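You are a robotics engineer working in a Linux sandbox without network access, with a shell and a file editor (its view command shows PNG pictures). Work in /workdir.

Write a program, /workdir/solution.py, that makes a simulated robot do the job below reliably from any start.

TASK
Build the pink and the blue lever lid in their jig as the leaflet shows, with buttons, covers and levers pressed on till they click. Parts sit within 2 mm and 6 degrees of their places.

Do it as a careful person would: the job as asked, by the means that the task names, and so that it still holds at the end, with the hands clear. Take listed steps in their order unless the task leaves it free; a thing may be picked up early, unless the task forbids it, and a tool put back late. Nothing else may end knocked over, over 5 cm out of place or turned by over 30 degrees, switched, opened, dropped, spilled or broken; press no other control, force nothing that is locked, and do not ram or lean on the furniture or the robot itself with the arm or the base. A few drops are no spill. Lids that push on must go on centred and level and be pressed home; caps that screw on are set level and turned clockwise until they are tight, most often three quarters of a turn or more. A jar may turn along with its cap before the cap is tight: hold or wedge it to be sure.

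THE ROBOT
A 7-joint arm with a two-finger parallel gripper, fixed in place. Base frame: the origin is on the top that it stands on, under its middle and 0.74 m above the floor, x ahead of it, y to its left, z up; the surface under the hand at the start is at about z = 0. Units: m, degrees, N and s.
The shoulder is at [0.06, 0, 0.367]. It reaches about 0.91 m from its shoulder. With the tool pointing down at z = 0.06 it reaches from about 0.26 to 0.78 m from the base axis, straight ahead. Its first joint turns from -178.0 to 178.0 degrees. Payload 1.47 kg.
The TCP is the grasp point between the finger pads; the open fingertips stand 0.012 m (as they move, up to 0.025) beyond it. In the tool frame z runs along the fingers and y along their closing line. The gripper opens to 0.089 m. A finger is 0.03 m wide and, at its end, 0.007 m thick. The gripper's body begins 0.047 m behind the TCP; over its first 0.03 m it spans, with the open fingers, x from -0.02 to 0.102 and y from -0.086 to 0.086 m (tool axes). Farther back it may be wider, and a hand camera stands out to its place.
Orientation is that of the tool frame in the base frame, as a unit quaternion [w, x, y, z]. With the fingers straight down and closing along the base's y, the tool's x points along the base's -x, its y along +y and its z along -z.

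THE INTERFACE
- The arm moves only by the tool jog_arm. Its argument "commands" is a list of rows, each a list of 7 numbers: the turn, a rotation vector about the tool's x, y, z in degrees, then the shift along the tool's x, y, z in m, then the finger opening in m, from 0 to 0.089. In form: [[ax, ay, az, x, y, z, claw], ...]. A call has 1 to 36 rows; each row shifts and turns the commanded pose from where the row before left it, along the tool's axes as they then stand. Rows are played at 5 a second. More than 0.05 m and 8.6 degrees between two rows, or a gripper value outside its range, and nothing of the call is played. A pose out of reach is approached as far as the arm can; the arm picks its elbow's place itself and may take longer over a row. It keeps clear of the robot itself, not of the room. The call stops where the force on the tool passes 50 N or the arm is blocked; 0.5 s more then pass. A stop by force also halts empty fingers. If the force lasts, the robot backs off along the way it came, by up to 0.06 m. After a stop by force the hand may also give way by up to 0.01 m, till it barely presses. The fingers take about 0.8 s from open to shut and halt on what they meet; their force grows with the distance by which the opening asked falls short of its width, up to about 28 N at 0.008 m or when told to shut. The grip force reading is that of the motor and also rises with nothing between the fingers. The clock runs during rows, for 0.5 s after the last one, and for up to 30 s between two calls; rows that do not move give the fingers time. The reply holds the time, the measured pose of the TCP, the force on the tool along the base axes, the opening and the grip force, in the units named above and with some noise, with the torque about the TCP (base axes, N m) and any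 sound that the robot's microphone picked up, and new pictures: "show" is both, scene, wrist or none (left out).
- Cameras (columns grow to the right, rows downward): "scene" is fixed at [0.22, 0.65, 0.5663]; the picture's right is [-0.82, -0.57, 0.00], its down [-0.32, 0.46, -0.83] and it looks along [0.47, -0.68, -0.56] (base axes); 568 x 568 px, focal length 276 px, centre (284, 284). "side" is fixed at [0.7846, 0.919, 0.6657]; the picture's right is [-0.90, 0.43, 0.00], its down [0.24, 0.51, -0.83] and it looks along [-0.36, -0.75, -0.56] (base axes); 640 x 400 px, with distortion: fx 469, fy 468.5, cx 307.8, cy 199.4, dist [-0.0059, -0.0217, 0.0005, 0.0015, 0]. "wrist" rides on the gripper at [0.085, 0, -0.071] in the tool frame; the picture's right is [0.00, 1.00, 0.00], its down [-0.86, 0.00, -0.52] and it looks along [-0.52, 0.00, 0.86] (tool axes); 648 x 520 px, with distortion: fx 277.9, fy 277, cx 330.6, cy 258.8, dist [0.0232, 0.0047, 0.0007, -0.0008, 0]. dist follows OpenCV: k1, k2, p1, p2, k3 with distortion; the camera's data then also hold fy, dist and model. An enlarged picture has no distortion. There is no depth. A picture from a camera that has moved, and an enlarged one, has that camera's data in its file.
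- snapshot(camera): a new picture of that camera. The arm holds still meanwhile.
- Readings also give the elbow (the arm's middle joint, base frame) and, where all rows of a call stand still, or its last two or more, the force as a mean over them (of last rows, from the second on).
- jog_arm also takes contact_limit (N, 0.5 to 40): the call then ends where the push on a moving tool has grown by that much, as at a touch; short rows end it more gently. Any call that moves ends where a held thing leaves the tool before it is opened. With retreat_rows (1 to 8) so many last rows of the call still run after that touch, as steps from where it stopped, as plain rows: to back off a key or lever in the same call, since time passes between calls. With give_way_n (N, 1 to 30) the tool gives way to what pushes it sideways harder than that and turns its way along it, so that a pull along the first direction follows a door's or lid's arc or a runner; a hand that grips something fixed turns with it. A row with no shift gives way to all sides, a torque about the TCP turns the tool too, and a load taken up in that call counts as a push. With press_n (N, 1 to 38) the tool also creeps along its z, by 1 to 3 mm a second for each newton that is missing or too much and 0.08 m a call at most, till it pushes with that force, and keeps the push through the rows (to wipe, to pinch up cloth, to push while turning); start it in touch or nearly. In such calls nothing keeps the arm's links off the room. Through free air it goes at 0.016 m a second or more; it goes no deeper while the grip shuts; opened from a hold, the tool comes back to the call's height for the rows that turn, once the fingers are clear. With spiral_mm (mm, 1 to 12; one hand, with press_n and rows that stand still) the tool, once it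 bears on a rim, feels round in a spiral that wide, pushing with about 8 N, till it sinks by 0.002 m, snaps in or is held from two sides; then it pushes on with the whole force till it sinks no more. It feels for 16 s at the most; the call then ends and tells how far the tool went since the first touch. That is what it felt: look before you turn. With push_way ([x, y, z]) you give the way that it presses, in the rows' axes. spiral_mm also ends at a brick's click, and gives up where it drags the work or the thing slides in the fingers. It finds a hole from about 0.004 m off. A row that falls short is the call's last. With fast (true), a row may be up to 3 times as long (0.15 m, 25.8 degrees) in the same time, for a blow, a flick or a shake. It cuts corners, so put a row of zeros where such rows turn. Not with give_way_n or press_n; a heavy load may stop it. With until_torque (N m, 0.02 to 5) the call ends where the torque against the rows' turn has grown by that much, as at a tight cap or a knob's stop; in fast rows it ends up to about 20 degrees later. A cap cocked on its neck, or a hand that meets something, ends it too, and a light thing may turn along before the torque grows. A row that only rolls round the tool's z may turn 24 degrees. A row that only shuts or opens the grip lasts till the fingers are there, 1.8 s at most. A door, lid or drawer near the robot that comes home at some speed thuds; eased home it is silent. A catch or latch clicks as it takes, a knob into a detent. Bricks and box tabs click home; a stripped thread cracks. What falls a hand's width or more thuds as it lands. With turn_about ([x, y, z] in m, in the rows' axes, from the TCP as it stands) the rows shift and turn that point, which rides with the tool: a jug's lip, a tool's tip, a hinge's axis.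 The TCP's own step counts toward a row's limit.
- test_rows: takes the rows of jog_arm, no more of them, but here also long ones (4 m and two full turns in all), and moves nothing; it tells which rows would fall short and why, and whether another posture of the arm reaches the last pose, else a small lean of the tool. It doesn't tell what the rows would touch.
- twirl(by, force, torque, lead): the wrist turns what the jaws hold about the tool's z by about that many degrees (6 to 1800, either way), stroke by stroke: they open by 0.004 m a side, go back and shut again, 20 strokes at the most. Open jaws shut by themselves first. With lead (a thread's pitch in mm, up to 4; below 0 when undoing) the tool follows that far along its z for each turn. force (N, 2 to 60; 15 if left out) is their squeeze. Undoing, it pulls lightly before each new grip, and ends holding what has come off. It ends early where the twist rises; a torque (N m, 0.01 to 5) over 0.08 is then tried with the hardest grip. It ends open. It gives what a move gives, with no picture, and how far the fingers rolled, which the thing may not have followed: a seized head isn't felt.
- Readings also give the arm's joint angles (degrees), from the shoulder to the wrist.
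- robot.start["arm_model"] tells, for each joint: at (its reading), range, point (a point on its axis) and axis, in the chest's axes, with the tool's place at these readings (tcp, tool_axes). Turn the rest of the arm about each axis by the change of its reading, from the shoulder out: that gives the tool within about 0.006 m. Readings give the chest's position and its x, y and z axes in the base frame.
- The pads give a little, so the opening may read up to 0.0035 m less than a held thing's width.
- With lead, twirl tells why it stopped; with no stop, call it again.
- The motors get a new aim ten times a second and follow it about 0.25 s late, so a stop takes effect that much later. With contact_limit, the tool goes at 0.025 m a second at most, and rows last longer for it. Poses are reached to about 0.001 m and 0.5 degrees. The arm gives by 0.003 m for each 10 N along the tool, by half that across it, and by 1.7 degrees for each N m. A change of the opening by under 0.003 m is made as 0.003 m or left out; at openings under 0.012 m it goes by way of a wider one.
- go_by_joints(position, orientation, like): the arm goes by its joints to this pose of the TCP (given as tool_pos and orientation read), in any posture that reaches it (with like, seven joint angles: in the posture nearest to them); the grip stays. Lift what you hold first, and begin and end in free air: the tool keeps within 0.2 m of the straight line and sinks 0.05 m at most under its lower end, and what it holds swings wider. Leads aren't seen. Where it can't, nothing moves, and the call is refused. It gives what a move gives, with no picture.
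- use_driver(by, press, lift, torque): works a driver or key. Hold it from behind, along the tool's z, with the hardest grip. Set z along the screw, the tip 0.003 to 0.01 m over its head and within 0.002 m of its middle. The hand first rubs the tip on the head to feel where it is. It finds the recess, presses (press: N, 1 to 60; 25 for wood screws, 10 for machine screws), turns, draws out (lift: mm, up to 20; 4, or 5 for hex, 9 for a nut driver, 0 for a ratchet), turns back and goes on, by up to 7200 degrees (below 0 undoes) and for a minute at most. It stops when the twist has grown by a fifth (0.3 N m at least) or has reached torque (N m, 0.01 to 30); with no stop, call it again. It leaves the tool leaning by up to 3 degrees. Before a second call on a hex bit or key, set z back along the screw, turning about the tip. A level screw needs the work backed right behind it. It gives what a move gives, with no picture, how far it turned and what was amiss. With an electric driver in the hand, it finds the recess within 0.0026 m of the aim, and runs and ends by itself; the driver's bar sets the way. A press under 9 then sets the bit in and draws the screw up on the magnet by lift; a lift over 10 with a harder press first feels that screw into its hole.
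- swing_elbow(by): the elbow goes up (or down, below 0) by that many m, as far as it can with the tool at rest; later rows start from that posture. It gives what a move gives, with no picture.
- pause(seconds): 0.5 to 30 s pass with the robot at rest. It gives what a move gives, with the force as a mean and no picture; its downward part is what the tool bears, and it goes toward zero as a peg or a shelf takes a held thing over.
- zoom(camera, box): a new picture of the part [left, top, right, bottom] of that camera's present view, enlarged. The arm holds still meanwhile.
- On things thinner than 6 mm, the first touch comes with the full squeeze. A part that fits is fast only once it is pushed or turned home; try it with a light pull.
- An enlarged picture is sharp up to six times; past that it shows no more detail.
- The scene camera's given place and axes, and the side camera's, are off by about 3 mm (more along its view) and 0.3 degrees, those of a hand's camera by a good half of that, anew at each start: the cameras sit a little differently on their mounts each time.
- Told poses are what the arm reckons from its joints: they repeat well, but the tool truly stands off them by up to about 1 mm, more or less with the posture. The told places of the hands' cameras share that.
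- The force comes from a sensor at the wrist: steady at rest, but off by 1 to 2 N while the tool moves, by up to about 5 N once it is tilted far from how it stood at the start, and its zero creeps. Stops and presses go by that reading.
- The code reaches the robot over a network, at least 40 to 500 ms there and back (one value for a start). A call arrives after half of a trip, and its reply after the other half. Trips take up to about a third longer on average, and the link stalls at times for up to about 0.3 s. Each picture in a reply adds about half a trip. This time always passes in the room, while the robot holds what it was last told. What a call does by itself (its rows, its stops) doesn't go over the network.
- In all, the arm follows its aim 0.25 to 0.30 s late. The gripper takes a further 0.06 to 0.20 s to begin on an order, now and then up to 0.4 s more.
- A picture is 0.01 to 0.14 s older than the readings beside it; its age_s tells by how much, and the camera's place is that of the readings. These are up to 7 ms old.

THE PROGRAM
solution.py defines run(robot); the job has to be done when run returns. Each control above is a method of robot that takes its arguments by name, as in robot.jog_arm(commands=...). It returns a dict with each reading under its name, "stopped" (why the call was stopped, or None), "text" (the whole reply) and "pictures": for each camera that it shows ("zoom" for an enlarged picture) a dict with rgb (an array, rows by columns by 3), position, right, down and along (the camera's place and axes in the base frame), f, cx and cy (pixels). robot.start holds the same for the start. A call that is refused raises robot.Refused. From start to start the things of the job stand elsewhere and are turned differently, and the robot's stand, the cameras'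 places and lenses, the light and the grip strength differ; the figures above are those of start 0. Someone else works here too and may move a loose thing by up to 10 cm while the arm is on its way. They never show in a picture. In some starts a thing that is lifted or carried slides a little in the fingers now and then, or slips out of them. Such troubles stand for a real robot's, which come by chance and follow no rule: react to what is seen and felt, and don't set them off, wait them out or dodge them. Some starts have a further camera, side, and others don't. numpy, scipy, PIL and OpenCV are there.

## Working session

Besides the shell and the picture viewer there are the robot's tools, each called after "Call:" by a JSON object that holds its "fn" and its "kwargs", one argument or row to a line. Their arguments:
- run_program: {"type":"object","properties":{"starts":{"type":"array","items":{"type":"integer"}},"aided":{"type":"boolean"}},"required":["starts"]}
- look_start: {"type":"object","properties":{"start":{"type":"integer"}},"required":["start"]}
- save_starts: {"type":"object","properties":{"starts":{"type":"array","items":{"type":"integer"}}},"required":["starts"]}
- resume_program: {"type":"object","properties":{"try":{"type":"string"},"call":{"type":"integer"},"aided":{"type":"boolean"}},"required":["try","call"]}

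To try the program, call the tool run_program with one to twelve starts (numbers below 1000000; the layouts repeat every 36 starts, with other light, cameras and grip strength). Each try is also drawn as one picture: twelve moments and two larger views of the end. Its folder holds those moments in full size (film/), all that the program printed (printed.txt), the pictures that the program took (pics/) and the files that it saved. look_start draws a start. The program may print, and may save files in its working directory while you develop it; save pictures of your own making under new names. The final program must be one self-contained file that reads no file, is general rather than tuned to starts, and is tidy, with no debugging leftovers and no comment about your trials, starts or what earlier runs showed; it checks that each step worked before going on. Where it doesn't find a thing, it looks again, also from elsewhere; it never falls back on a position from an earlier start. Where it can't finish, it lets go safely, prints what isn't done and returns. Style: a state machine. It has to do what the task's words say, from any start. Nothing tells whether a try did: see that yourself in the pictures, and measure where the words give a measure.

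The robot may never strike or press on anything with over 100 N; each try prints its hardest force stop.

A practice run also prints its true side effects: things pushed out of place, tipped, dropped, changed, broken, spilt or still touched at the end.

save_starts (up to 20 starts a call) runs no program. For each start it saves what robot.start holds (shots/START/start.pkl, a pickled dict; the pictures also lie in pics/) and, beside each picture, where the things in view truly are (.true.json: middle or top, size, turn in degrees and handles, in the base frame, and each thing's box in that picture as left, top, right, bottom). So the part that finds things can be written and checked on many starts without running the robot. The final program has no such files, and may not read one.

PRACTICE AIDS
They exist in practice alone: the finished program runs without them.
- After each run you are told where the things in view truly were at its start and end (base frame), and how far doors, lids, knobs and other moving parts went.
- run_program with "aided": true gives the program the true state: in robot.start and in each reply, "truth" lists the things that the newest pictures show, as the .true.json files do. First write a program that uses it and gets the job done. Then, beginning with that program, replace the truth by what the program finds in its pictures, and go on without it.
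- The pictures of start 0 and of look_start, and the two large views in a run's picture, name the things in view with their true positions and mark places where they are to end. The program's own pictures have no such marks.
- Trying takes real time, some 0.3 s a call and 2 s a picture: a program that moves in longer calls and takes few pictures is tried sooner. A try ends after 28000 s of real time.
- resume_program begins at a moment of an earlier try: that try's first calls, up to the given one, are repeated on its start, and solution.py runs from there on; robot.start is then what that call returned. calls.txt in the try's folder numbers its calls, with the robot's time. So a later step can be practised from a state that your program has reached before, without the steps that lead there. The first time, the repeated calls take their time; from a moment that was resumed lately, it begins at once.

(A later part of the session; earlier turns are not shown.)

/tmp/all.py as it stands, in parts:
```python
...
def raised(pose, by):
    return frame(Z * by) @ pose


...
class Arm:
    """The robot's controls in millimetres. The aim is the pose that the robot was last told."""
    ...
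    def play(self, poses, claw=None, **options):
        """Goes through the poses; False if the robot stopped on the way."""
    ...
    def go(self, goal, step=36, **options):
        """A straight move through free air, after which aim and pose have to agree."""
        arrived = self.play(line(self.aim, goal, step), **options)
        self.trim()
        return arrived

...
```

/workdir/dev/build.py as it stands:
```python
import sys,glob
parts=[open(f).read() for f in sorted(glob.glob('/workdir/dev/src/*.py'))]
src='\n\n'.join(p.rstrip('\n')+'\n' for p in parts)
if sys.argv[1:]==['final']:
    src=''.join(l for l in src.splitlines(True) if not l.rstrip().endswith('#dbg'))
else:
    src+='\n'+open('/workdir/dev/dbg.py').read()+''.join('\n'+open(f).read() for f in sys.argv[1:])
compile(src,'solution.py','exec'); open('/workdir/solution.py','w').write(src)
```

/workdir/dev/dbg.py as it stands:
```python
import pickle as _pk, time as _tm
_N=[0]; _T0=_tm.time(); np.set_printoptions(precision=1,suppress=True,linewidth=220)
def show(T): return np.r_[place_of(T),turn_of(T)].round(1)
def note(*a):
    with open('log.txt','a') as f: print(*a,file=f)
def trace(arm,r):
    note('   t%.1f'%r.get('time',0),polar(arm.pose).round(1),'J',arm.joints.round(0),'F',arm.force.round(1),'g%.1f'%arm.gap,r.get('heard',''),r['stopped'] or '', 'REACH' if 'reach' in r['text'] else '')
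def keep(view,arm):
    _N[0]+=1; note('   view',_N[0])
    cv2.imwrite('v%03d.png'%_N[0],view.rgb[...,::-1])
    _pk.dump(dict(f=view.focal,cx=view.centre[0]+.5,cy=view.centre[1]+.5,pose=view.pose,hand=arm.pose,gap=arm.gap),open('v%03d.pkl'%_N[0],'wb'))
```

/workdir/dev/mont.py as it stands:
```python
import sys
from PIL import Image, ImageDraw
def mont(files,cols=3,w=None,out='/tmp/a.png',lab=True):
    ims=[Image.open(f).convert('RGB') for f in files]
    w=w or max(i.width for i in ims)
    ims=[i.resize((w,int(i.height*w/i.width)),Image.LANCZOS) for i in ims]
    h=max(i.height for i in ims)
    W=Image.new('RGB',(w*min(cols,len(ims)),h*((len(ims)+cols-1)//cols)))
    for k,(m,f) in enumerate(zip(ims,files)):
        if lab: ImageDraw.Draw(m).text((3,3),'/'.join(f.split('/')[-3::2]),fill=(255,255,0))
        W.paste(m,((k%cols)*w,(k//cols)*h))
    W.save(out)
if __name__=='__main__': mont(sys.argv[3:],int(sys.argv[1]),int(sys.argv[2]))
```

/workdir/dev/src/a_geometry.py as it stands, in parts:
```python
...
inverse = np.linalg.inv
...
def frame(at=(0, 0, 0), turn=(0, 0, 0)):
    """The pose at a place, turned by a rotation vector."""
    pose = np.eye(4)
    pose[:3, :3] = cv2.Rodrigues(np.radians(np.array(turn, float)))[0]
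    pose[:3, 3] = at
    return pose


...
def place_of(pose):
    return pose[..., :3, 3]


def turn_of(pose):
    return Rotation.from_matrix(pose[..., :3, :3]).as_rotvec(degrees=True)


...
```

Call:
{"fn": "run_program", "kwargs": {
  "starts": [0,1,2,3,4,5]
}}

```text
start 0: the program ran to its end; ended at 896 s after 658 calls; force stops 0; side effects: none; picture: runs/018_start0/film.png
truly, at the start (base frame, m): lid valve middle [0.65, 0.378, 0.023], turned -139.0 degrees; valve seal middle [0.38, 0.101, 0.006], turned 64.0 degrees; lid stopper middle [0.519, 0.257, 0.012], turned 29.0 degrees; valve spring middle [0.729, 0.387, 0.008], turned 50.0 degrees; lid valve middle [0.511, 0.139, 0.023], turned -179.0 degrees; valve seal middle [0.432, 0.152, 0.006], turned -2.0 degrees; lid stopper middle [0.333, -0.265, 0.012], turned -71.0 degrees; valve spring middle [0.289, 0.047, 0.008], turned -4.0 degrees; valve button middle [0.484, 0.306, 0.006], turned 60.0 degrees; lid cover middle [0.762, 0.223, 0.014], turned -172.0 degrees; lid lever middle [0.555, 0.38, 0.005], turned -49.0 degrees; valve button middle [0.439, 0.02, 0.006], turned -149.0 degrees; lid cover middle [0.323, -0.031, 0.014], turned 142.0 degrees; lid lever middle [0.466, 0.062, 0.005], turned -44.0 degrees; leaflet middle [0.593, -0.013, 0.133], turned -135.0 degrees
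truly, at the end (base frame, m): lid valve middle [0.332, 0.17, 0.035], turned -136.0 degrees; valve seal middle [0.332, 0.17, 0.022], turned 75.0 degrees; lid stopper middle [0.41, 0.248, 0.032], turned 36.0 degrees; valve spring middle [0.332, 0.17, 0.041], turned -97.0 degrees; lid valve middle [0.41, 0.248, 0.035], turned -159.0 degrees; valve seal middle [0.41, 0.248, 0.022], turned 16.0 degrees; lid stopper middle [0.333, 0.17, 0.032], turned 5.0 degrees; valve spring middle [0.411, 0.248, 0.041], turned 15.0 degrees; valve button middle [0.41, 0.248, 0.056], turned 57.0 degrees; lid cover middle [0.411, 0.247, 0.052], turned -43.0 degrees; lid lever middle [0.396, 0.261, 0.063], turned -43.0 degrees; valve button middle [0.332, 0.17, 0.056], turned -67.0 degrees; lid cover middle [0.334, 0.169, 0.052], turned -45.0 degrees; lid lever middle [0.319, 0.184, 0.063], turned -44.0 degrees; leaflet middle [0.593, -0.013, 0.133], turned -135.0 degrees
valve of the blue lid: the arm stopped in row 2: the held thing left the tool; the commanded pose is now the measured one
button of the blue lid: it does not go in
lever of the pink lid: it does not go in
Both lids are built.

start 1: the program ran to its end; ended at 1158 s after 774 calls; force stops 0; side effects: none; picture: runs/018_start1/film.png
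truly, at the start (base frame, m): lid valve middle [0.403, 0.577, 0.023], turned 159.0 degrees; valve seal middle [0.423, 0.427, 0.006], turned 51.0 degrees; lid stopper middle [0.341, 0.461, 0.012], turned -25.0 degrees; valve spring middle [0.442, 0.711, 0.008], turned -91.0 degrees; lid valve middle [0.34, 0.203, 0.023], turned 123.0 degrees; valve seal middle [0.347, 0.012, 0.006], turned -146.0 degrees; lid stopper middle [0.43, 0.247, 0.012], turned 110.0 degrees; valve spring middle [0.412, 0.328, 0.008], turned -145.0 degrees; valve button middle [0.32, 0.601, 0.006], turned -166.0 degrees; lid cover middle [0.142, 0.633, 0.014], turned 80.0 degrees; lid lever middle [0.238, 0.539, 0.005], turned 115.0 degrees; valve button middle [0.556, -0.01, 0.006], turned 136.0 degrees; lid cover middle [0.254, 0.075, 0.014], turned 21.0 degrees; lid lever middle [0.444, 0.035, 0.008], turned -83.0 degrees; leaflet middle [0.578, 0.398, 0.133], turned -90.0 degrees
truly, at the end (base frame, m): lid valve middle [0.264, 0.305, 0.035], turned 157.0 degrees; valve seal middle [0.264, 0.305, 0.022], turned 147.0 degrees; lid stopper middle [0.265, 0.416, 0.032], turned -14.0 degrees; valve spring middle [0.264, 0.306, 0.041], turned 2.0 degrees; lid valve middle [0.265, 0.416, 0.035], turned 158.0 degrees; valve seal middle [0.265, 0.416, 0.022], turned -85.0 degrees; lid stopper middle [0.264, 0.305, 0.032], turned 132.0 degrees; valve spring middle [0.265, 0.416, 0.041], turned -124.0 degrees; valve button middle [0.265, 0.416, 0.056], turned -165.0 degrees; lid cover middle [0.267, 0.416, 0.052], turned 0.0 degrees; lid lever middle [0.238, 0.539, 0.005], turned 115.0 degrees; valve button middle [0.264, 0.305, 0.056], turned -164.0 degrees; lid cover middle [0.656, 0.119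, 0.028], turned -83.0 degrees; lid lever middle [0.444, 0.035, 0.008], turned -83.0 degrees; leaflet middle [0.578, 0.398, 0.133], turned -90.0 degrees
seal of the pink lid: it does not go in
seal of the pink lid: it does not go in
seal of the pink lid: it slipped out of the fingers
cover of the blue lid: it is no longer where it was
cover of the blue lid: it is no longer where it was
cover of the blue lid: it is no longer where it was
cover of the blue lid: the arm the held thing left the tool; the commanded pose is now the measured one
cover of the blue lid: it is no longer where it was
cover of the blue lid: it is no longer where it was
cover of the blue lid: it is no longer where it was
Not done: cover of the blue lid, lever of the pink lid, lever of the blue lid

start 2: the program ran to its end; ended at 579 s after 429 calls; force stops 0; side effects: none; picture: runs/018_start2/film.png
truly, at the start (base frame, m): lid valve middle [0.69, 0.204, 0.023], turned 62.0 degrees; valve seal middle [0.377, 0.192, 0.006], turned -124.0 degrees; lid stopper middle [0.597, 0.29, 0.012], turned -170.0 degrees; valve spring middle [0.567, -0.03, 0.008], turned -35.0 degrees; lid valve middle [0.441, -0.087, 0.023], turned 110.0 degrees; valve seal middle [0.506, -0.038, 0.006], turned -163.0 degrees; lid stopper middle [0.388, -0.184, 0.012], turned 161.0 degrees; valve spring middle [0.363, -0.115, 0.008], turned 15.0 degrees; valve button middle [0.609, 0.073, 0.006], turned -57.0 degrees; lid cover middle [0.756, 0.005, 0.014], turned -109.0 degrees; lid lever middle [0.472, 0.129, 0.005], turned 69.0 degrees; valve button middle [0.295, -0.383, 0.006], turned -139.0 degrees; lid cover middle [0.306, -0.267, 0.014], turned 143.0 degrees; lid lever middle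 [0.261, -0.318, 0.018], turned -45.0 degrees; leaflet middle [0.593, -0.225, 0.133], turned -135.0 degrees
truly, at the end (base frame, m): lid valve middle [0.333, -0.043, 0.035], turned 38.0 degrees; valve seal middle [0.333, -0.043, 0.022], turned -168.0 degrees; lid stopper middle [0.411, 0.036, 0.032], turned 165.0 degrees; valve spring middle [0.333, -0.043, 0.041], turned -45.0 degrees; lid valve middle [0.411, 0.036, 0.035], turned 126.0 degrees; valve seal middle [0.411, 0.035, 0.022], turned -147.0 degrees; lid stopper middle [0.333, -0.043, 0.032], turned -174.0 degrees; valve spring middle [0.411, 0.036, 0.041], turned 39.0 degrees; valve button middle [0.411, 0.036, 0.056], turned -63.0 degrees; lid cover middle [0.412, 0.034, 0.052], turned -44.0 degrees; lid lever middle [0.397, 0.049, 0.063], turned -44.0 degrees; valve button middle [0.333, -0.043, 0.056], turned -94.0 degrees; lid cover middle [0.334, -0.044, 0.052], turned -46.0 degrees; lid lever middle [0.319, -0.029, 0.063], turned -46.0 degrees; leaflet middle [0.593, -0.225, 0.133], turned -135.0 degrees
lever of the blue lid: there is no free way for the arm
Both lids are built.

start 3: the program ran to its end; ended at 464 s after 284 calls; force stops 0; side effects: none; picture: runs/018_start3/film.png
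truly, at the start (base frame, m): lid valve middle [0.654, 0.371, 0.023], turned -8.0 degrees; valve seal middle [0.522, 0.195, 0.006], turned 137.0 degrees; lid stopper middle [0.564, 0.04, 0.012], turned 2.0 degrees; valve spring middle [0.622, 0.14, 0.008], turned -156.0 degrees; lid valve middle [0.509, -0.031, 0.023], turned 104.0 degrees; valve seal middle [0.438, -0.169, 0.006], turned 13.0 degrees; lid stopper middle [0.374, -0.123, 0.012], turned -46.0 degrees; valve spring middle [0.279, 0.043, 0.008], turned -74.0 degrees; valve button middle [0.845, 0.064, 0.006], turned 88.0 degrees; lid cover middle [0.558, 0.307, 0.014], turned -76.0 degrees; lid lever middle [0.734, 0.212, 0.005], turned -3.0 degrees; valve button middle [0.341, -0.414, 0.006], turned -177.0 degrees; lid cover middle [0.381, -0.253, 0.014], turned -109.0 degrees; lid lever middle [0.343, -0.347, 0.005], turned 150.0 degrees; leaflet middle [0.679, -0.141, 0.133], turned -136.0 degrees
truly, at the end (base frame, m): lid valve middle [0.369, -0.007, 0.035], turned -43.0 degrees; valve seal middle [0.446, 0.071, 0.022], turned 122.0 degrees; lid stopper middle [0.446, 0.071, 0.032], turned 7.0 degrees; valve spring middle [0.369, -0.007, 0.041], turned -168.0 degrees; lid valve middle [0.446, 0.071, 0.035], turned 119.0 degrees; valve seal middle [0.369, -0.007, 0.022], turned 94.0 degrees; lid stopper middle [0.368, -0.008, 0.032], turned -22.0 degrees; valve spring middle [0.446, 0.071, 0.041], turned -71.0 degrees; valve button middle [0.845, 0.064, 0.006], turned 88.0 degrees; lid cover middle [0.558, 0.307, 0.014], turned -76.0 degrees; lid lever middle [0.734, 0.212, 0.005], turned -3.0 degrees; valve button middle [0.446, 0.071, 0.056], turned -113.0 degrees; lid cover middle [0.381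, -0.253, 0.014], turned -109.0 degrees; lid lever middle [0.343, -0.347, 0.005], turned 150.0 degrees; leaflet middle [0.679, -0.141, 0.133], turned -136.0 degrees
button of the blue lid: the hand cannot get at it
button of the blue lid: the hand cannot get at it
button of the blue lid: the hand cannot get at it
button of the blue lid: the hand cannot get at it
button of the blue lid: the hand cannot get at it
button of the blue lid: the hand cannot get at it
button of the blue lid: the hand cannot get at it
Not done: button of the blue lid, cover of the pink lid, cover of the blue lid, lever of the pink lid, lever of the blue lid

start 4: the program ran to its end; ended at 717 s after 487 calls; force stops 0; side effects: none; picture: runs/018_start4/film.png
truly, at the start (base frame, m): lid valve middle [0.367, -0.339, 0.023], turned -120.0 degrees; valve seal middle [0.444, -0.061, 0.006], turned 158.0 degrees; lid stopper middle [0.474, -0.331, 0.012], turned -103.0 degrees; valve spring middle [0.478, -0.259, 0.008], turned -40.0 degrees; lid valve middle [0.104, -0.164, 0.023], turned 121.0 degrees; valve seal middle [0.267, -0.304, 0.006], turned -123.0 degrees; lid stopper middle [0.193, -0.324, 0.012], turned -170.0 degrees; valve spring middle [0.124, -0.225, 0.008], turned 92.0 degrees; valve button middle [0.751, -0.306, 0.006], turned -37.0 degrees; lid cover middle [0.59, -0.201, 0.014], turned -44.0 degrees; lid lever middle [0.265, -0.368, 0.005], turned 75.0 degrees; valve button middle [0.08, -0.288, 0.006], turned -13.0 degrees; lid cover middle [0.097, -0.352, 0.014], turned -175.0 degrees; lid lever middle [0.019, -0.393, 0.006], turned -110.0 degrees; leaflet middle [0.31, -0.529, 0.133], turned 180.0 degrees
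truly, at the end (base frame, m): lid valve middle [0.366, -0.215, 0.035], turned -99.0 degrees; valve seal middle [0.255, -0.216, 0.022], turned 113.0 degrees; lid stopper middle [0.365, -0.216, 0.032], turned -103.0 degrees; valve spring middle [0.366, -0.216, 0.041], turned -46.0 degrees; lid valve middle [0.255, -0.216, 0.035], turned 157.0 degrees; valve seal middle [0.366, -0.215, 0.022], turned -101.0 degrees; lid stopper middle [0.255, -0.215, 0.032], turned -150.0 degrees; valve spring middle [0.255, -0.216, 0.041], turned 118.0 degrees; valve button middle [0.255, -0.216, 0.056], turned -57.0 degrees; lid cover middle [0.365, -0.218, 0.052], turned -90.0 degrees; lid lever middle [0.365, -0.196, 0.063], turned -90.0 degrees; valve button middle [0.366, -0.215, 0.056], turned 37.0 degrees; lid cover middle [0.255, -0.217, 0.052], turned -89.0 degrees; lid lever middle [0.255, -0.196, 0.063], turned -90.0 degrees; leaflet middle [0.31, -0.529, 0.133], turned 180.0 degrees
Both lids are built.

start 5: the program ran to its end; ended at 99 s after 52 calls; force stops 0; side effects: none; picture: runs/018_start5/film.png
truly, at the start (base frame, m): lid valve middle [0.365, 0.22, 0.023], turned 42.0 degrees; valve seal middle [0.536, 0.145, 0.006], turned -20.0 degrees; lid stopper middle [0.398, -0.064, 0.012], turned 55.0 degrees; valve spring middle [0.452, -0.007, 0.008], turned 163.0 degrees; lid valve middle [0.173, -0.104, 0.023], turned -86.0 degrees; valve seal middle [0.336, -0.027, 0.006], turned 8.0 degrees; lid stopper middle [0.29, -0.141, 0.012], turned -13.0 degrees; valve spring middle [0.185, 0.079, 0.008], turned -149.0 degrees; lid cover middle [0.607, 0.375, 0.014], turned 110.0 degrees; lid lever middle [0.479, 0.379, 0.01], turned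 -58.0 degrees; lid cover middle [0.448, 0.092, 0.014], turned -17.0 degrees; lid lever middle [0.192, -0.321, 0.005], turned -147.0 degrees; leaflet middle [0.522, -0.155, 0.133], turned -135.0 degrees
truly, at the end (base frame, m): lid valve middle [0.365, 0.22, 0.023], turned 42.0 degrees; valve seal middle [0.536, 0.145, 0.006], turned -20.0 degrees; lid stopper middle [0.398, -0.064, 0.012], turned 55.0 degrees; valve spring middle [0.452, -0.007, 0.008], turned 163.0 degrees; lid valve middle [0.173, -0.104, 0.023], turned -86.0 degrees; valve seal middle [0.336, -0.027, 0.006], turned 8.0 degrees; lid stopper middle [0.29, -0.141, 0.012], turned -13.0 degrees; valve spring middle [0.185, 0.079, 0.008], turned -149.0 degrees; lid cover middle [0.607, 0.375, 0.014], turned 110.0 degrees; lid lever middle [0.479, 0.379, 0.01], turned -58.0 degrees; lid cover middle [0.448, 0.092, 0.014], turned -17.0 degrees; lid lever middle [0.192, -0.321, 0.005], turned -147.0 degrees; leaflet middle [0.522, -0.155, 0.133], turned -135.0 degrees
valve of the pink lid: there is no free way for the arm
valve of the pink lid: there is no free way for the arm
valve of the pink lid: there is no free way for the arm
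valve of the pink lid: there is no free way for the arm
valve of the pink lid: there is no free way for the arm
valve of the pink lid: there is no free way for the arm
valve of the pink lid: there is no free way for the arm
Not done: valve of the pink lid, valve of the blue lid, seal of the pink lid, seal of the blue lid, stopper of the pink lid, stopper of the blue lid, spring of the pink lid, spring of the blue lid, button of the pink lid, button of the blue lid, cover of the pink lid, cover of the blue lid, lever of the pink lid, lever of the blue lid
```

```bash
cd /workdir/runs; cat > ../dev/lg.sh <<'E'
#!/bin/bash
# lg.sh run from to [width]
grep -v '^   t' /workdir/runs/$1/log.txt | awk -v a="$2" -v b="$3" '$0~a{f=1} $0~b{if(f&&n++>0||f&&$0!~a)exit} f' | sed -e 's/  */ /g' -e 's/\[ /[/g' | awk '/^ view/{v=$2;next} {if(v){printf "v%s ",v;v=""} print}' | cut -c1-${4:-170}
E
chmod +x ../dev/lg.sh; ../dev/lg.sh 018_start0 'STATE choose button blue' 'STATE choose cover pink'; ../dev/lg.sh 018_start0 'STATE choose lever pink' 'STATE choose lever blue'
```

```text
STATE choose button blue 462 s
plan button [439.4 20. 0. 0. 0. 0. ] [3. 379.9 27.4 -0. -0. 17. ] open 28 cost 0.4 True
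STATE approach button blue 462 s
v45  seen button red [439. 20.1 0. 0. 0. 0. ] (190, 0.88, 1.0, 0.82) w4.0; doubts [468. 62.]
plan button [439. 20.1 0. 0. 0. 0. ] [3. 379.5 27.4 -0. -0. 37. ] open 28 cost 0.2 True
v46  seen button red [439. 20.3 -0. 0. 0. 0. ] (189, 0.88, 1.0, 0.83) w4.0; doubts [467. 62.]
plan button [439. 20.3 -0. 0. 0. 0. ] [3.1 379.5 27.4 -0. -0. 36.9] open 28 cost 0.0 True
STATE grasp button blue 472 s
grasped 13.6 [0.5 0. 0.1 -0. 0.1 0.1]
STATE carry button blue 477 s
STATE insert button blue 480 s
v47 held [-0.4 -0.3 0.2] [0. 0. -0.] 0.56; [-0.8 -0.2 0.6] [0. -0.1 0. ] 0.56;
base stopper [-0. 0.2 0. ] [0. 0. -0.] 0.61
insert 0 height 56.7 off [0.2 1. 6.7]
v48 held [-0.2 0.2 0.2] [-0. -0.1 0. ] 0.51; [-0.4 0.2 0.5] [-0. -0.2 0. ] 0.52;
base stopper [0.2 0.2 0. ] [0. 0. -0.] 0.71
insert 1 height 56.5 off [-0.1 0.7 6.5]
v49 held [-0.2 -0. 0.2] [0. -0.1 0. ] 0.52; [-0.3 -0.1 0.4] [-0. -0.1 0. ] 0.52;
base stopper [0. -0.1 0. ] [0. 0. -0.] 0.70
insert 2 height 56.1 off [1. 0.4 6.1]
v50 held [-0. -0.1 0.1] [0. -0. 0.] 0.53; [-0.1 -0.1 0.1] [0. -0. -0.] 0.54;
base stopper [0.3 -0.2 0. ] [0. 0. -0.] 0.69
insert 3 height 57.4 off [-1. 1.8 7.4]
v51 held [-0. -0. 0.] [-0. -0. 0.] 0.54; [-0. -0. 0.1] [0. -0.1 0. ] 0.55;
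base stopper [0.1 0.1 0. ] [0. 0. -0.] 0.69
insert 4 height 55.8 off [0.6 -0.3 5.8]
v52 held [0.1 0.2 -0.1] [0. 0. -0.] 0.50; [-0.1 0.2 0.1] [0. -0. -0.] 0.51;
base stopper [-0.1 0.2 0. ] [0. 0. -0.] 0.70
insert 5 height 57.4 off [0.3 1.4 7.4]
v53 held [-0.1 -0.1 0.1] [0. -0. 0.] 0.52; [-0.1 -0.1 0.2] [0. -0. -0.] 0.54;
base stopper [-0.1 0.1 0. ] [0. 0. -0.] 0.69
insert 6 height 57.0 off [-0.5 0.5 7. ]
TROUBLE it does not go in
STATE recover button blue 529 s
STATE set_down button blue 530 s
v54  seen button red [239.9 260.2 0. 0. 0. 0. ] (190, 0.88, 1.0, 0.85) w4.0; doubts
STATE choose button blue 539 s
plan button [239.9 260.2 0. 0. 0. 0. ] [55.3 316.3 27.4 0. -0. 94.7] open 28 cost 0.1 True
STATE approach button blue 540 s
v55  seen button red [239.6 260.2 0. 0. 0. 0. ] (190, 0.89, 1.0, 0.83) w4.0; doubts
plan button [239.6 260.2 0. 0. 0. 0. ] [55.4 316.1 27.4 0. -0. 94.6] open 28 cost 0.0 True
STATE grasp button blue 542 s
grasped 14.1 [0.1 -0. 0.4 -0.1 0.1 0. ]
STATE carry button blue 547 s
STATE insert button blue 549 s
v56 held [-1. -0. 0.6] [-0.1 0.2 0.1] 0.53; [-1.5 -0. 1.1] [-0.1 0.2 0.1] 0.54;
base stopper [-0.1 -0.3 0. ] [0. 0. -0.] 0.66
insert 0 height 55.9 off [0. 1.1 5.9]
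v57 held [-0.1 -0.1 0.1] [-0.2 -0.1 0.1] 0.53; [-0.4 -0.1 0.4] [-0.2 -0.2 0.1] 0.53;
base stopper [0.1 0.4 0. ] [0. 0. -0.] 0.72
insert 1 height 56.2 off [0.3 0.7 6.2]
v58 held [-0.1 -0.1 0.1] [-0. -0.1 -0. ] 0.57; [-0.3 -0.1 0.3] [-0. -0.2 -0. ] 0.57;
base stopper [0.1 -0.2 0. ] [0. 0. -0.] 0.70
insert 2 height 50.3 off [1.3 0.6 0.3]
STATE release button blue 576 s
v59 seated [0.6 0.3 0.4 0. 0.1 0. ] 0.81 87
STATE press button blue 580 s
pressed 1 force 10.0 [-0.5 0.6 0.5]
STATE next_step button blue 596 s
STATE choose lever pink 734 s
plan lever [554.4 379.8 1.3 -2.9 -5.2 -49. ] [40. 622.4 27. 0. -0. 90.9] open 31.8 cost 1.7 True
STATE approach lever pink 734 s
v68  seen lever pale [554.5 379.3 2.7 -2.6 -4.2 -49. ] (843, 0.92, 1.0, 0.76) w4.0; doubts
v69  stereo [554.4 379.4 2.6 -1.8 -4.5 -49.1] 0.69; [554.4 379.4 2.7 -2. -4.4 -49.1] 0.69; [554.4 379.4 2.7 -2.1 -4.3 -49.1] 0.69;
plan lever [554.4 379.4 2.7 -2. -4.4 -49.1] [40. 622.2 27.8 0. -0. 90.9] open 31.8 cost 0.9 True
STATE grasp lever pink 743 s
grasped 17.9 [0.1 -0.3 -0.5 0. -0. 0. ]
STATE carry lever pink 748 s
STATE insert lever pink 751 s
v70 held [-0.7 -0.1 0.5] [0. -0.2 -0.3] 0.57; [-1.9 -0.2 1.9] [-0. -0.9 -0.4] 0.62;
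base cover [0.4 -0.6 0. ] [0. 0. 0.] 0.48
insert 0 height 65.2 off [0.1 0.3 4. ]
v71 held [-0.1 -0.2 0.2] [0.1 -0. -0.2] 0.59; [-0.5 -0.2 0.6] [0.1 -0.2 -0.2] 0.60;
base cover [-0.1 -0.1 0. ] [0. 0. -0.] 0.57
insert 1 height 65.0 off [-0.1 0.3 3.8]
v72 held [-0.1 -0. 0.1] [0.1 -0.1 -0. ] 0.57; [-0.2 -0. 0.2] [0.1 -0.2 -0. ] 0.57;
base cover [0. -0.1 0. ] [0. 0. 0.] 0.54
insert 2 height 64.6 off [0.5 0.9 3.4]
v73 held [0. 0. 0.] [-0.1 -0.6 0.3] 0.58; [-0.3 0.1 0.4] [-0.1 -0.8 0.3] 0.58;
base cover [-0.2 0.3 0. ] [0. 0. 1.7] 0.44
insert 3 height 70.2 off [0.8 -0.7 9. ]
v74 held [0.1 0. -0.1] [-0. -0.1 -0.1] 0.58; [-0.1 0. 0.2] [-0. -0.2 -0.1] 0.56;
base cover [-0.2 -0. 0. ] [0. 0. -0.2] 0.63
insert 4 height 70.3 off [0.6 2.3 9.1]
v75 held [-0. -0. 0.1] [-0. -1. 0.2] 0.59; [0.1 -0.1 -0.1] [-0. -0.9 0.2] 0.58;
base cover [0.2 -0.4 0. ] [0. 0. 0.5] 0.53
insert 5 height 69.9 off [-0.3 -1.9 8.7]
v76 held [-0.2 0.3 0.4] [-0. -0.7 0.3] 0.57; [-0.9 0.3 1.1] [-0. -1.1 0.3] 0.58;
base cover [-0.7 -0.2 0. ] [0. 0. 1.1] 0.56
insert 6 height 64.8 off [-1.4 0.2 3.6]
v77 held [0.1 0. -0. ] [-0.3 -0. -0. ] 0.56; [-0.2 -0. 0.4] [-0.3 -0.2 -0. ] 0.57;
base cover [0.2 -0.4 0. ] [0. 0. -0.3] 0.82
insert 7 height 69.9 off [-0.7 1.1 8.7]
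v78 held [-0.3 -0. 0.2] [-0. -0.5 0. ] 0.53; [-0.8 -0. 0.8] [-0. -0.7 0. ] 0.54;
base cover [0.2 0.5 0. ] [0. 0. -0.6] 0.67
insert 8 height 64.7 off [-1.6 -0.6 3.5]
v79 held [0. -0.2 0. ] [-0.1 -0.4 -0.2] 0.60; [0.2 -0.2 -0.2] [-0.1 -0.2 -0.2] 0.59;
base cover [-0.4 0.1 0. ] [0. 0. -0.5] 0.64
insert 9 height 69.9 off [-1.8 1.3 8.7]
v80 held [0.1 -0. -0.1] [-0.1 -0.6 0. ] 0.61; [0.5 -0.1 -0.5] [-0.1 -0.4 -0. ] 0.60;
base cover [-0.3 -0.5 0. ] [0. 0. 0.6] 0.70
insert 10 height 69.9 off [-1. -1.4 8.7]
TROUBLE it does not go in
STATE recover lever pink 861 s
STATE set_down lever pink 862 s
v81  seen lever pale [304. 364.6 1.9 -2. -4.5 -33.9] (897, 0.92, 1.0, 0.81) w4.0; doubts
v82  stereo [303.3 365.2 3.9 0. -4.1 -34.1] 0.62; [303.2 365.2 4. -0.2 -3.9 -34.1] 0.62; [303.1 365.3 4.1 -0.5 -3.7 -34.1] 0.62;
STATE choose lever pink 877 s
plan lever [303.3 365.2 3.9 0. -4.1 -34.1] [59.9 439.8 29.4 -0. -0. 86. ] open 31.8 cost 0.9 True
STATE approach lever pink 877 s
v83  seen lever pale [304.5 364.2 1.6 -2.2 -4.9 -33.8] (848, 0.95, 1.0, 0.73) w4.0; doubts
v84  stereo [304. 364.7 2.5 -0.7 -4.9 -33.9] 0.68; [304. 364.7 2.5 -0.7 -4.9 -33.9] 0.68; [303.9 364.8 2.6 -0.8 -4.8 -33.9] 0.68;
plan lever [304. 364.7 2.5 -0.7 -4.9 -33.9] [59.8 439.7 27.6 -0. -0. 86.3] open 31.8 cost 1.0 True
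STATE grasp lever pink 885 s
grasped 17.9 [0.2 0.2 0.6 -0.1 -0.1 0.3]
STATE carry lever pink 889 s
STATE insert lever pink 893 s
v85 held [-0.8 0.1 1. ] [-0. 2.8 0.4] 0.58; [-1.7 0. 2. ] [-0.1 2.4 0.3] 0.60;
base cover [0.6 -0.2 0. ] [0. 0. -0.1] 0.45
insert 0 height 61.6 off [-0.5 0.6 0.4]
STATE release lever pink 905 s
v86 seated [0.4 0.5 -0.2 -0. -0.9 -0.5] 0.52 258
STATE press lever pink 909 s
pressed 1 force 18.6 [0.4 0.4 -0.8]
STATE next_step lever pink 941 s
```

```bash
cd /workdir; python3 dev/mont.py 3 640 runs/018_start0/v070.png runs/018_start0/v071.png runs/018_start0/v085.png runs/018_start0/v086.png runs/018_start0/v048.png runs/018_start0/v057.png; awk '/STATE insert lever pink 751/{f=1} /^insert 2/{if(f)exit} f' runs/018_start0/log.txt | grep '^   t' | cut -c1-130
```

```text
   t660.5 [ 41.4 424.6 109.8   4.7   0.3  93. ] J [  37.   17.    3.  138.    8.   26. -102.] F [-0.4  0.5 -0.5] g17.9   
   t661.7 [ 41.4 425.  101.7   4.7   0.3  93. ] J [  37.   18.    3.  138.    9.   25. -102.] F [-0.6  0.2 -0.4] g17.9   
   t662.6 [ 41.4 424.7 101.8   4.7   0.3  93. ] J [  37.   18.    3.  138.    9.   25. -102.] F [-0.6  0.2 -0.5] g17.9   
   t664.2 [ 41.3 425.1  93.5   4.7   0.3  93. ] J [  37.   19.    4.  138.    9.   24. -102.] F [-0.5  0.4 -0.1] g17.9  stopped in
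   t665.1 [ 41.4 424.1 103.4   4.7   0.5  92.9] J [  36.   18.    4.  138.    8.   25. -102.] F [-0.4  0.6 -0.6] g17.9   
   t666.2 [ 41.4 424.4 103.5   4.7   0.3  92.9] J [  36.   18.    4.  138.    8.   25. -102.] F [-0.5  0.5 -0.7] g17.9   
   t667.5 [ 41.4 424.7 102.2   4.7   0.3  92.9] J [  36.   18.    4.  138.    8.   25. -102.] F [-0.5  0.5 -0.6] g17.9   
   t669.2 [ 41.4 425.   93.4   4.7   0.3  92.9] J [  36.   19.    4.  138.    8.   24. -102.] F [-0.3  0.3  0.3] g17.9  stopped in
   t670.1 [ 41.4 424.6 104.3   4.7   0.5  92.9] J [  36.   18.    4.  138.    8.   25. -102.] F [-0.6  0.2 -0.7] g17.9   
   t671.2 [ 41.4 424.9 104.3   4.7   0.3  92.9] J [  36.   18.    4.  138.    8.   25. -102.] F [-0.5  0.3 -0.7] g17.9   
   t672.5 [ 41.4 424.8 101.8   5.1  -0.1  93. ] J [  36.   18.    4.  138.    9.   24. -103.] F [-0.4  0.3 -0.6] g17.9   
   t673.4 [ 41.4 426.  101.7   5.1  -0.1  93.1] J [  36.   18.    4.  138.    9.   24. -103.] F [-0.6  0.2 -0.7] g17.9   
   t674.3 [ 41.4 424.8 101.6   5.1  -0.1  93. ] J [  36.   18.    4.  138.    9.   24. -103.] F [-0.5  0.3 -0.7] g17.9   
   t675.2 [ 41.4 425.8 101.5   5.1  -0.1  93.1] J [  36.   18.    4.  138.    9.   24. -103.] F [-0.4  0.3 -0.5] g17.9   
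   t676.0 [ 41.4 425.8 101.5   5.1  -0.1  93.1] J [  36.   18.    4.  138.    9.   24. -103.] F [-0.4  0.2 -0.6] g17.9   
   t677.7 [ 41.3 425.4  93.2   5.1  -0.1  93.1] J [  35.   19.    5.  138.    9.   23. -103.] F [-0.5  0.2 -0.1] g17.9  stopped in
```

View /tmp/a.png

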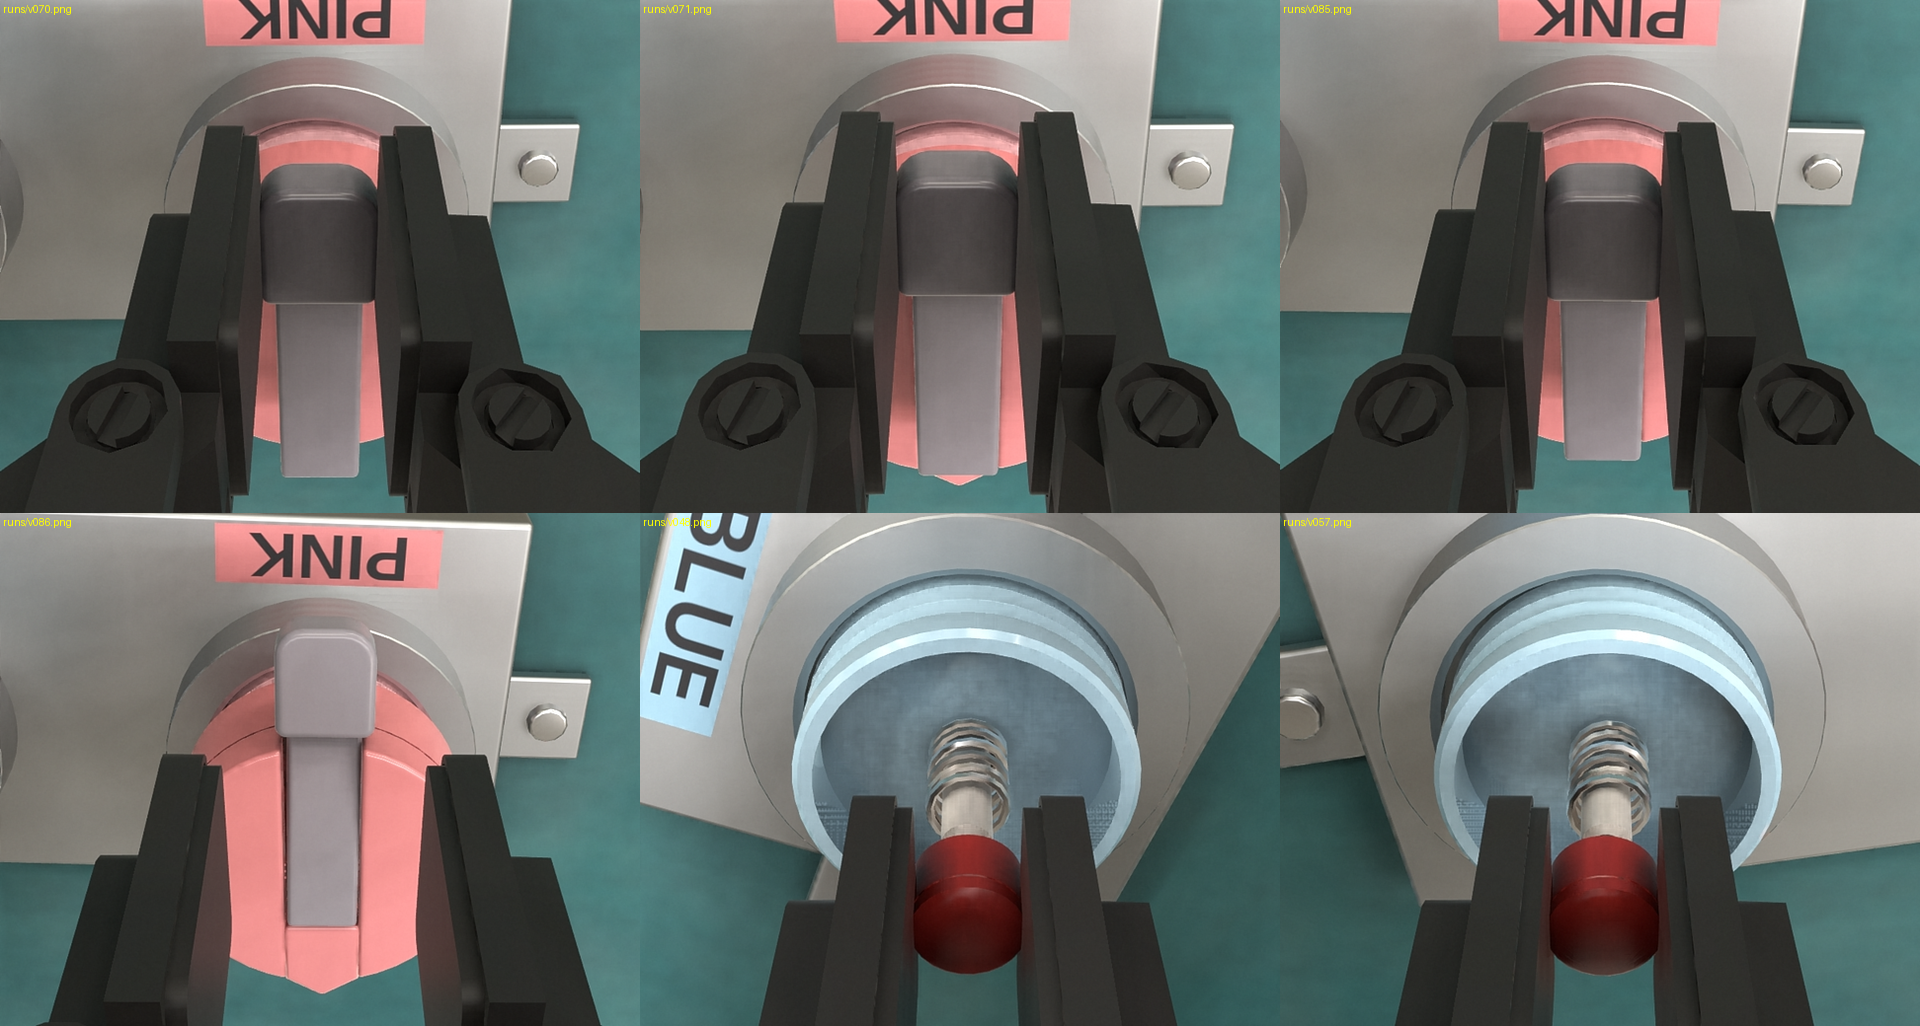

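```bash
cd /workdir/dev; cat > x1.py <<'E'
def run(robot):
    arm=Arm(robot)
    arm.go(raised(arm.aim,40))
    base=arm.aim.copy()
    def rec(tag):
        print(tag,'aim',np.round(place_of(arm.aim-base),2).tolist(),'pose',np.round(place_of(arm.pose-base),2).tolist(),np.round(turn_of(arm.pose@inverse(base)),2).tolist())
    rec('start')
    for ax,n in ((X,'x'),(Y,'y')):
        for d in [.25]*8+[-.25]*12+[.25]*4:
            arm.play([frame(ax*d)@arm.aim]); rec(n)
    for k in range(3):
        for d in (-4,-4,-2,-2,12):
            arm.play([raised(arm.aim,d)]); rec('z')
    for d in (.3,.3,.3,.3,-.3,-.3,-.3,-.3):
        arm.play([raised(arm.aim,6)]); arm.play([frame((d,d,-6))@arm.aim]); rec('diag')
E
python3 build.py x1.py; grep -n -m3 zoom ../runs/018_start0/calls.txt; sed -n 20,30p ../runs/018_start0/calls.txt | cut -c1-100
```

```text
6:6 9.9 s zoom
9:9 16.3 s zoom
12:12 20.9 s zoom
20 40.0 s pause
21 40.1 s zoom
22 45.6 s go_by_joints
23 47.3 s jog_arm
24 48.5 s pause
25 48.7 s zoom
26 52.8 s pause
27 52.9 s zoom
28 58.4 s jog_arm
29 61.0 s go_by_joints
30 62.1 s pause
```

Call:
{"fn": "resume_program", "kwargs": {
  "try": "018_start0",
  "call": 9
}}

```text
start 0: the program ran to its end; ended at 87 s after 80 calls; force stops 0; side effects: none; picture: runs/019_start0/film.png
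truly, at the start (base frame, m): lid valve middle [0.65, 0.378, 0.023], turned -139.0 degrees; valve seal middle [0.38, 0.101, 0.006], turned 64.0 degrees; lid stopper middle [0.519, 0.257, 0.012], turned 29.0 degrees; valve spring middle [0.729, 0.387, 0.008], turned 50.0 degrees; lid valve middle [0.511, 0.139, 0.023], turned -179.0 degrees; valve seal middle [0.432, 0.152, 0.006], turned -2.0 degrees; lid stopper middle [0.333, -0.265, 0.012], turned -71.0 degrees; valve spring middle [0.289, 0.047, 0.008], turned -4.0 degrees; valve button middle [0.484, 0.306, 0.006], turned 60.0 degrees; lid cover middle [0.762, 0.223, 0.014], turned -172.0 degrees; lid lever middle [0.555, 0.38, 0.005], turned -49.0 degrees; valve button middle [0.439, 0.02, 0.006], turned -149.0 degrees; lid cover middle [0.323, -0.031, 0.014], turned 142.0 degrees; lid lever middle [0.466, 0.062, 0.005], turned -44.0 degrees; leaflet middle [0.593, -0.013, 0.133], turned -135.0 degrees
truly, at the end (base frame, m): lid valve middle [0.65, 0.378, 0.023], turned -139.0 degrees; valve seal middle [0.38, 0.101, 0.006], turned 64.0 degrees; lid stopper middle [0.519, 0.257, 0.012], turned 29.0 degrees; valve spring middle [0.729, 0.387, 0.008], turned 50.0 degrees; lid valve middle [0.511, 0.139, 0.023], turned -179.0 degrees; valve seal middle [0.432, 0.152, 0.006], turned -2.0 degrees; lid stopper middle [0.333, -0.265, 0.012], turned -71.0 degrees; valve spring middle [0.289, 0.047, 0.008], turned -4.0 degrees; valve button middle [0.484, 0.306, 0.006], turned 60.0 degrees; lid cover middle [0.762, 0.223, 0.014], turned -172.0 degrees; lid lever middle [0.555, 0.38, 0.005], turned -49.0 degrees; valve button middle [0.439, 0.02, 0.006], turned -149.0 degrees; lid cover middle [0.323, -0.031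, 0.014], turned 142.0 degrees; lid lever middle [0.466, 0.062, 0.005], turned -44.0 degrees; leaflet middle [0.593, -0.013, 0.133], turned -135.0 degrees
0.0]
y aim [0.0, 1.25, 0.0] pose [0.98, 0.89, -0.12] [-0.0, 0.0, -0.0]
y aim [0.0, 1.0, 0.0] pose [0.88, 0.89, -0.12] [-0.0, 0.0, -0.0]
y aim [0.0, 0.75, 0.0] pose [0.28, 0.49, 0.18] [-0.0, 0.0, -0.0]
y aim [0.0, 0.5, 0.0] pose [0.38, 0.49, -0.12] [-0.0, 0.0, -0.0]
y aim [0.0, 0.25, 0.0] pose [0.38, 0.49, -0.12] [-0.0, 0.0, -0.0]
y aim [0.0, 0.0, 0.0] pose [0.38, 0.49, -0.12] [-0.0, 0.0, -0.0]
y aim [0.0, -0.25, 0.0] pose [0.08, -0.91, -0.02] [-0.0, 0.0, -0.0]
y aim [0.0, -0.5, 0.0] pose [-0.02, -0.91, -0.02] [-0.0, 0.0, -0.0]
y aim [0.0, -0.75, 0.0] pose [-0.02, -0.91, -0.02] [-0.0, 0.0, -0.0]
y aim [0.0, -1.0, 0.0] pose [-0.02, -0.91, -0.02] [-0.0, 0.0, -0.0]
y aim [0.0, -0.75, 0.0] pose [-0.02, -0.91, -0.02] [-0.0, 0.0, -0.0]
y aim [0.0, -0.5, 0.0] pose [-0.02, -0.91, -0.02] [-0.0, 0.0, -0.0]
y aim [0.0, -0.25, 0.0] pose [-0.02, -0.91, -0.02] [-0.0, 0.0, -0.0]
y aim [0.0, 0.0, 0.0] pose [-0.02, -0.91, -0.02] [-0.0, 0.0, -0.0]
z aim [0.0, 0.0, -4.0] pose [0.68, -0.61, -4.12] [-0.0, 0.0, -0.0]
z aim [0.0, 0.0, -8.0] pose [0.68, -0.51, -7.92] [-0.0, 0.0, -0.0]
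z aim [0.0, 0.0, -10.0] pose [0.08, -0.81, -10.02] [-0.0, 0.0, -0.0]
z aim [0.0, 0.0, -12.0] pose [0.38, -0.41, -12.22] [-0.0, 0.0, -0.0]
z aim [0.0, 0.0, 0.0] pose [-0.02, -0.91, 0.48] [-0.0, 0.0, -0.0]
z aim [0.0, 0.0, -4.0] pose [0.48, -0.11, -3.72] [-0.0, 0.0, -0.0]
z aim [0.0, 0.0, -8.0] pose [0.68, -0.21, -8.32] [-0.0, 0.0, -0.0]
z aim [0.0, 0.0, -10.0] pose [0.08, -0.61, -10.42] [-0.0, 0.0, -0.0]
z aim [0.0, 0.0, -12.0] pose [0.28, -0.21, -11.62] [-0.0, 0.0, -0.0]
z aim [0.0, 0.0, 0.0] pose [0.38, -0.41, -0.22] [-0.0, 0.0, -0.0]
z aim [0.0, 0.0, -4.0] pose [0.18, -0.51, -3.92] [-0.0, 0.0, -0.0]
z aim [0.0, 0.0, -8.0] pose [0.08, -0.51, -7.72] [-0.0, 0.0, -0.0]
z aim [0.0, 0.0, -10.0] pose [0.28, -0.41, -9.82] [-0.0, 0.0, -0.0]
z aim [0.0, 0.0, -12.0] pose [0.28, -0.61, -12.22] [-0.0, 0.0, -0.0]
z aim [0.0, 0.0, 0.0] pose [0.38, -0.41, -0.22] [-0.0, 0.0, -0.0]
diag aim [0.3, 0.3, 0.0] pose [0.68, -0.21, -0.12] [-0.0, 0.0, -0.0]
diag aim [0.6, 0.6, 0.0] pose [1.18, 0.09, -0.02] [-0.0, 0.0, -0.0]
diag aim [0.9, 0.9, 0.0] pose [1.48, 0.29, -0.12] [-0.0, 0.0, -0.0]
diag aim [1.2, 1.2, 0.0] pose [1.68, 0.69, -0.22] [-0.0, 0.0, -0.0]
diag aim [0.9, 0.9, 0.0] pose [1.58, 0.09, 0.58] [-0.0, 0.0, -0.0]
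diag aim [0.6, 0.6, 0.0] pose [1.18, 0.29, -0.22] [-0.0, 0.0, -0.0]
diag aim [0.3, 0.3, 0.0] pose [0.78, -0.31, 0.48] [-0.0, 0.0, -0.0]
diag aim [0.0, 0.0, 0.0] pose [0.28, -0.41, 0.58] [-0.0, 0.0, -0.0]
```

```bash
cd /workdir/runs/019_start0; head -32 printed.txt | cut -c1-90; grep '^   t' log.txt | head -3
```

```text
start aim [0.0, 0.0, 0.0] pose [0.18, 0.09, 0.18] [-0.0, 0.0, -0.0]
x aim [0.25, 0.0, 0.0] pose [0.48, -0.01, -0.02] [-0.0, 0.0, 0.16]
x aim [0.5, 0.0, 0.0] pose [0.78, -0.51, 0.08] [-0.0, 0.0, -0.0]
x aim [0.75, 0.0, 0.0] pose [0.78, -0.51, 0.08] [-0.0, 0.0, -0.0]
x aim [1.0, 0.0, 0.0] pose [0.78, -0.51, 0.08] [-0.0, 0.0, -0.0]
x aim [1.25, 0.0, 0.0] pose [0.78, -0.51, 0.08] [-0.0, 0.0, -0.0]
x aim [1.5, 0.0, 0.0] pose [1.48, -0.01, 0.08] [-0.0, 0.0, -0.0]
x aim [1.75, 0.0, 0.0] pose [1.58, 0.09, 0.18] [-0.0, 0.0, -0.0]
x aim [2.0, 0.0, 0.0] pose [2.18, -0.81, -0.12] [-0.0, 0.0, -0.0]
x aim [1.75, 0.0, 0.0] pose [2.08, -0.71, -0.12] [-0.0, 0.0, -0.0]
x aim [1.5, 0.0, 0.0] pose [2.08, -0.71, -0.12] [-0.0, 0.0, -0.0]
x aim [1.25, 0.0, 0.0] pose [1.48, 0.19, -0.02] [-0.0, 0.0, -0.0]
x aim [1.0, 0.0, 0.0] pose [0.98, -0.51, 0.08] [-0.0, 0.0, -0.0]
x aim [0.75, 0.0, 0.0] pose [0.88, -0.61, -0.02] [-0.0, 0.0, -0.0]
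x aim [0.5, 0.0, 0.0] pose [0.88, -0.61, -0.02] [-0.0, 0.0, -0.0]
x aim [0.25, 0.0, 0.0] pose [0.88, -0.61, -0.02] [-0.0, 0.0, -0.0]
x aim [0.0, 0.0, 0.0] pose [0.88, -0.61, -0.02] [-0.0, 0.0, -0.0]
x aim [-0.25, 0.0, 0.0] pose [0.08, 0.39, -0.22] [-0.0, 0.0, -0.0]
x aim [-0.5, 0.0, 0.0] pose [0.08, 0.29, -0.22] [-0.0, 0.0, -0.0]
x aim [-0.75, 0.0, 0.0] pose [-0.62, -0.31, -0.12] [-0.0, 0.0, -0.0]
x aim [-1.0, 0.0, 0.0] pose [-0.72, -0.31, -0.22] [-0.0, 0.0, -0.0]
x aim [-0.75, 0.0, 0.0] pose [-0.72, -0.31, -0.22] [-0.0, 0.0, -0.0]
x aim [-0.5, 0.0, 0.0] pose [-0.72, -0.31, -0.22] [-0.0, 0.0, -0.0]
x aim [-0.25, 0.0, 0.0] pose [-0.72, -0.31, -0.22] [-0.0, 0.0, -0.0]
x aim [0.0, 0.0, 0.0] pose [0.08, 0.29, -0.42] [-0.0, 0.0, -0.0]
y aim [0.0, 0.25, 0.0] pose [0.08, 0.39, -0.32] [-0.0, 0.0, -0.0]
y aim [0.0, 0.5, 0.0] pose [0.08, 0.39, -0.32] [-0.0, 0.0, -0.0]
y aim [0.0, 0.75, 0.0] pose [0.08, 0.39, -0.32] [-0.0, 0.0, -0.0]
y aim [0.0, 1.0, 0.0] pose [0.08, 0.39, -0.32] [-0.0, 0.0, -0.0]
y aim [0.0, 1.25, 0.0] pose [0.08, 0.39, -0.32] [-0.0, 0.0, -0.0]
y aim [0.0, 1.5, 0.0] pose [1.18, 0.89, -0.12] [-0.0, 0.0, -0.0]
y aim [0.0, 1.75, 0.0] pose [1.18, 0.89, -0.02] [-0.0, 0.0, -0.0]
   t16.3 [  37.7  381.9  182.9   -0.1   -0.  -112.9] J [ 35.  -2.   3. 146.  -0.  36. 113.] F [ 0.1 -0.1  0.2] g88.8   
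   t17.5 [  37.7  382.1  223.1   -0.1   -0.  -112.9] J [ 34.  -8.   3. 144.   0.  44. 113.] F [-0.1 -0.1  0.1] g88.8   
   t18.4 [  37.6  382.3  222.9   -0.1   -0.  -112.7] J [ 34.  -8.   3. 144.   0.  44. 112.] F [-0.3 -0.1  0.1] g88.8   
```

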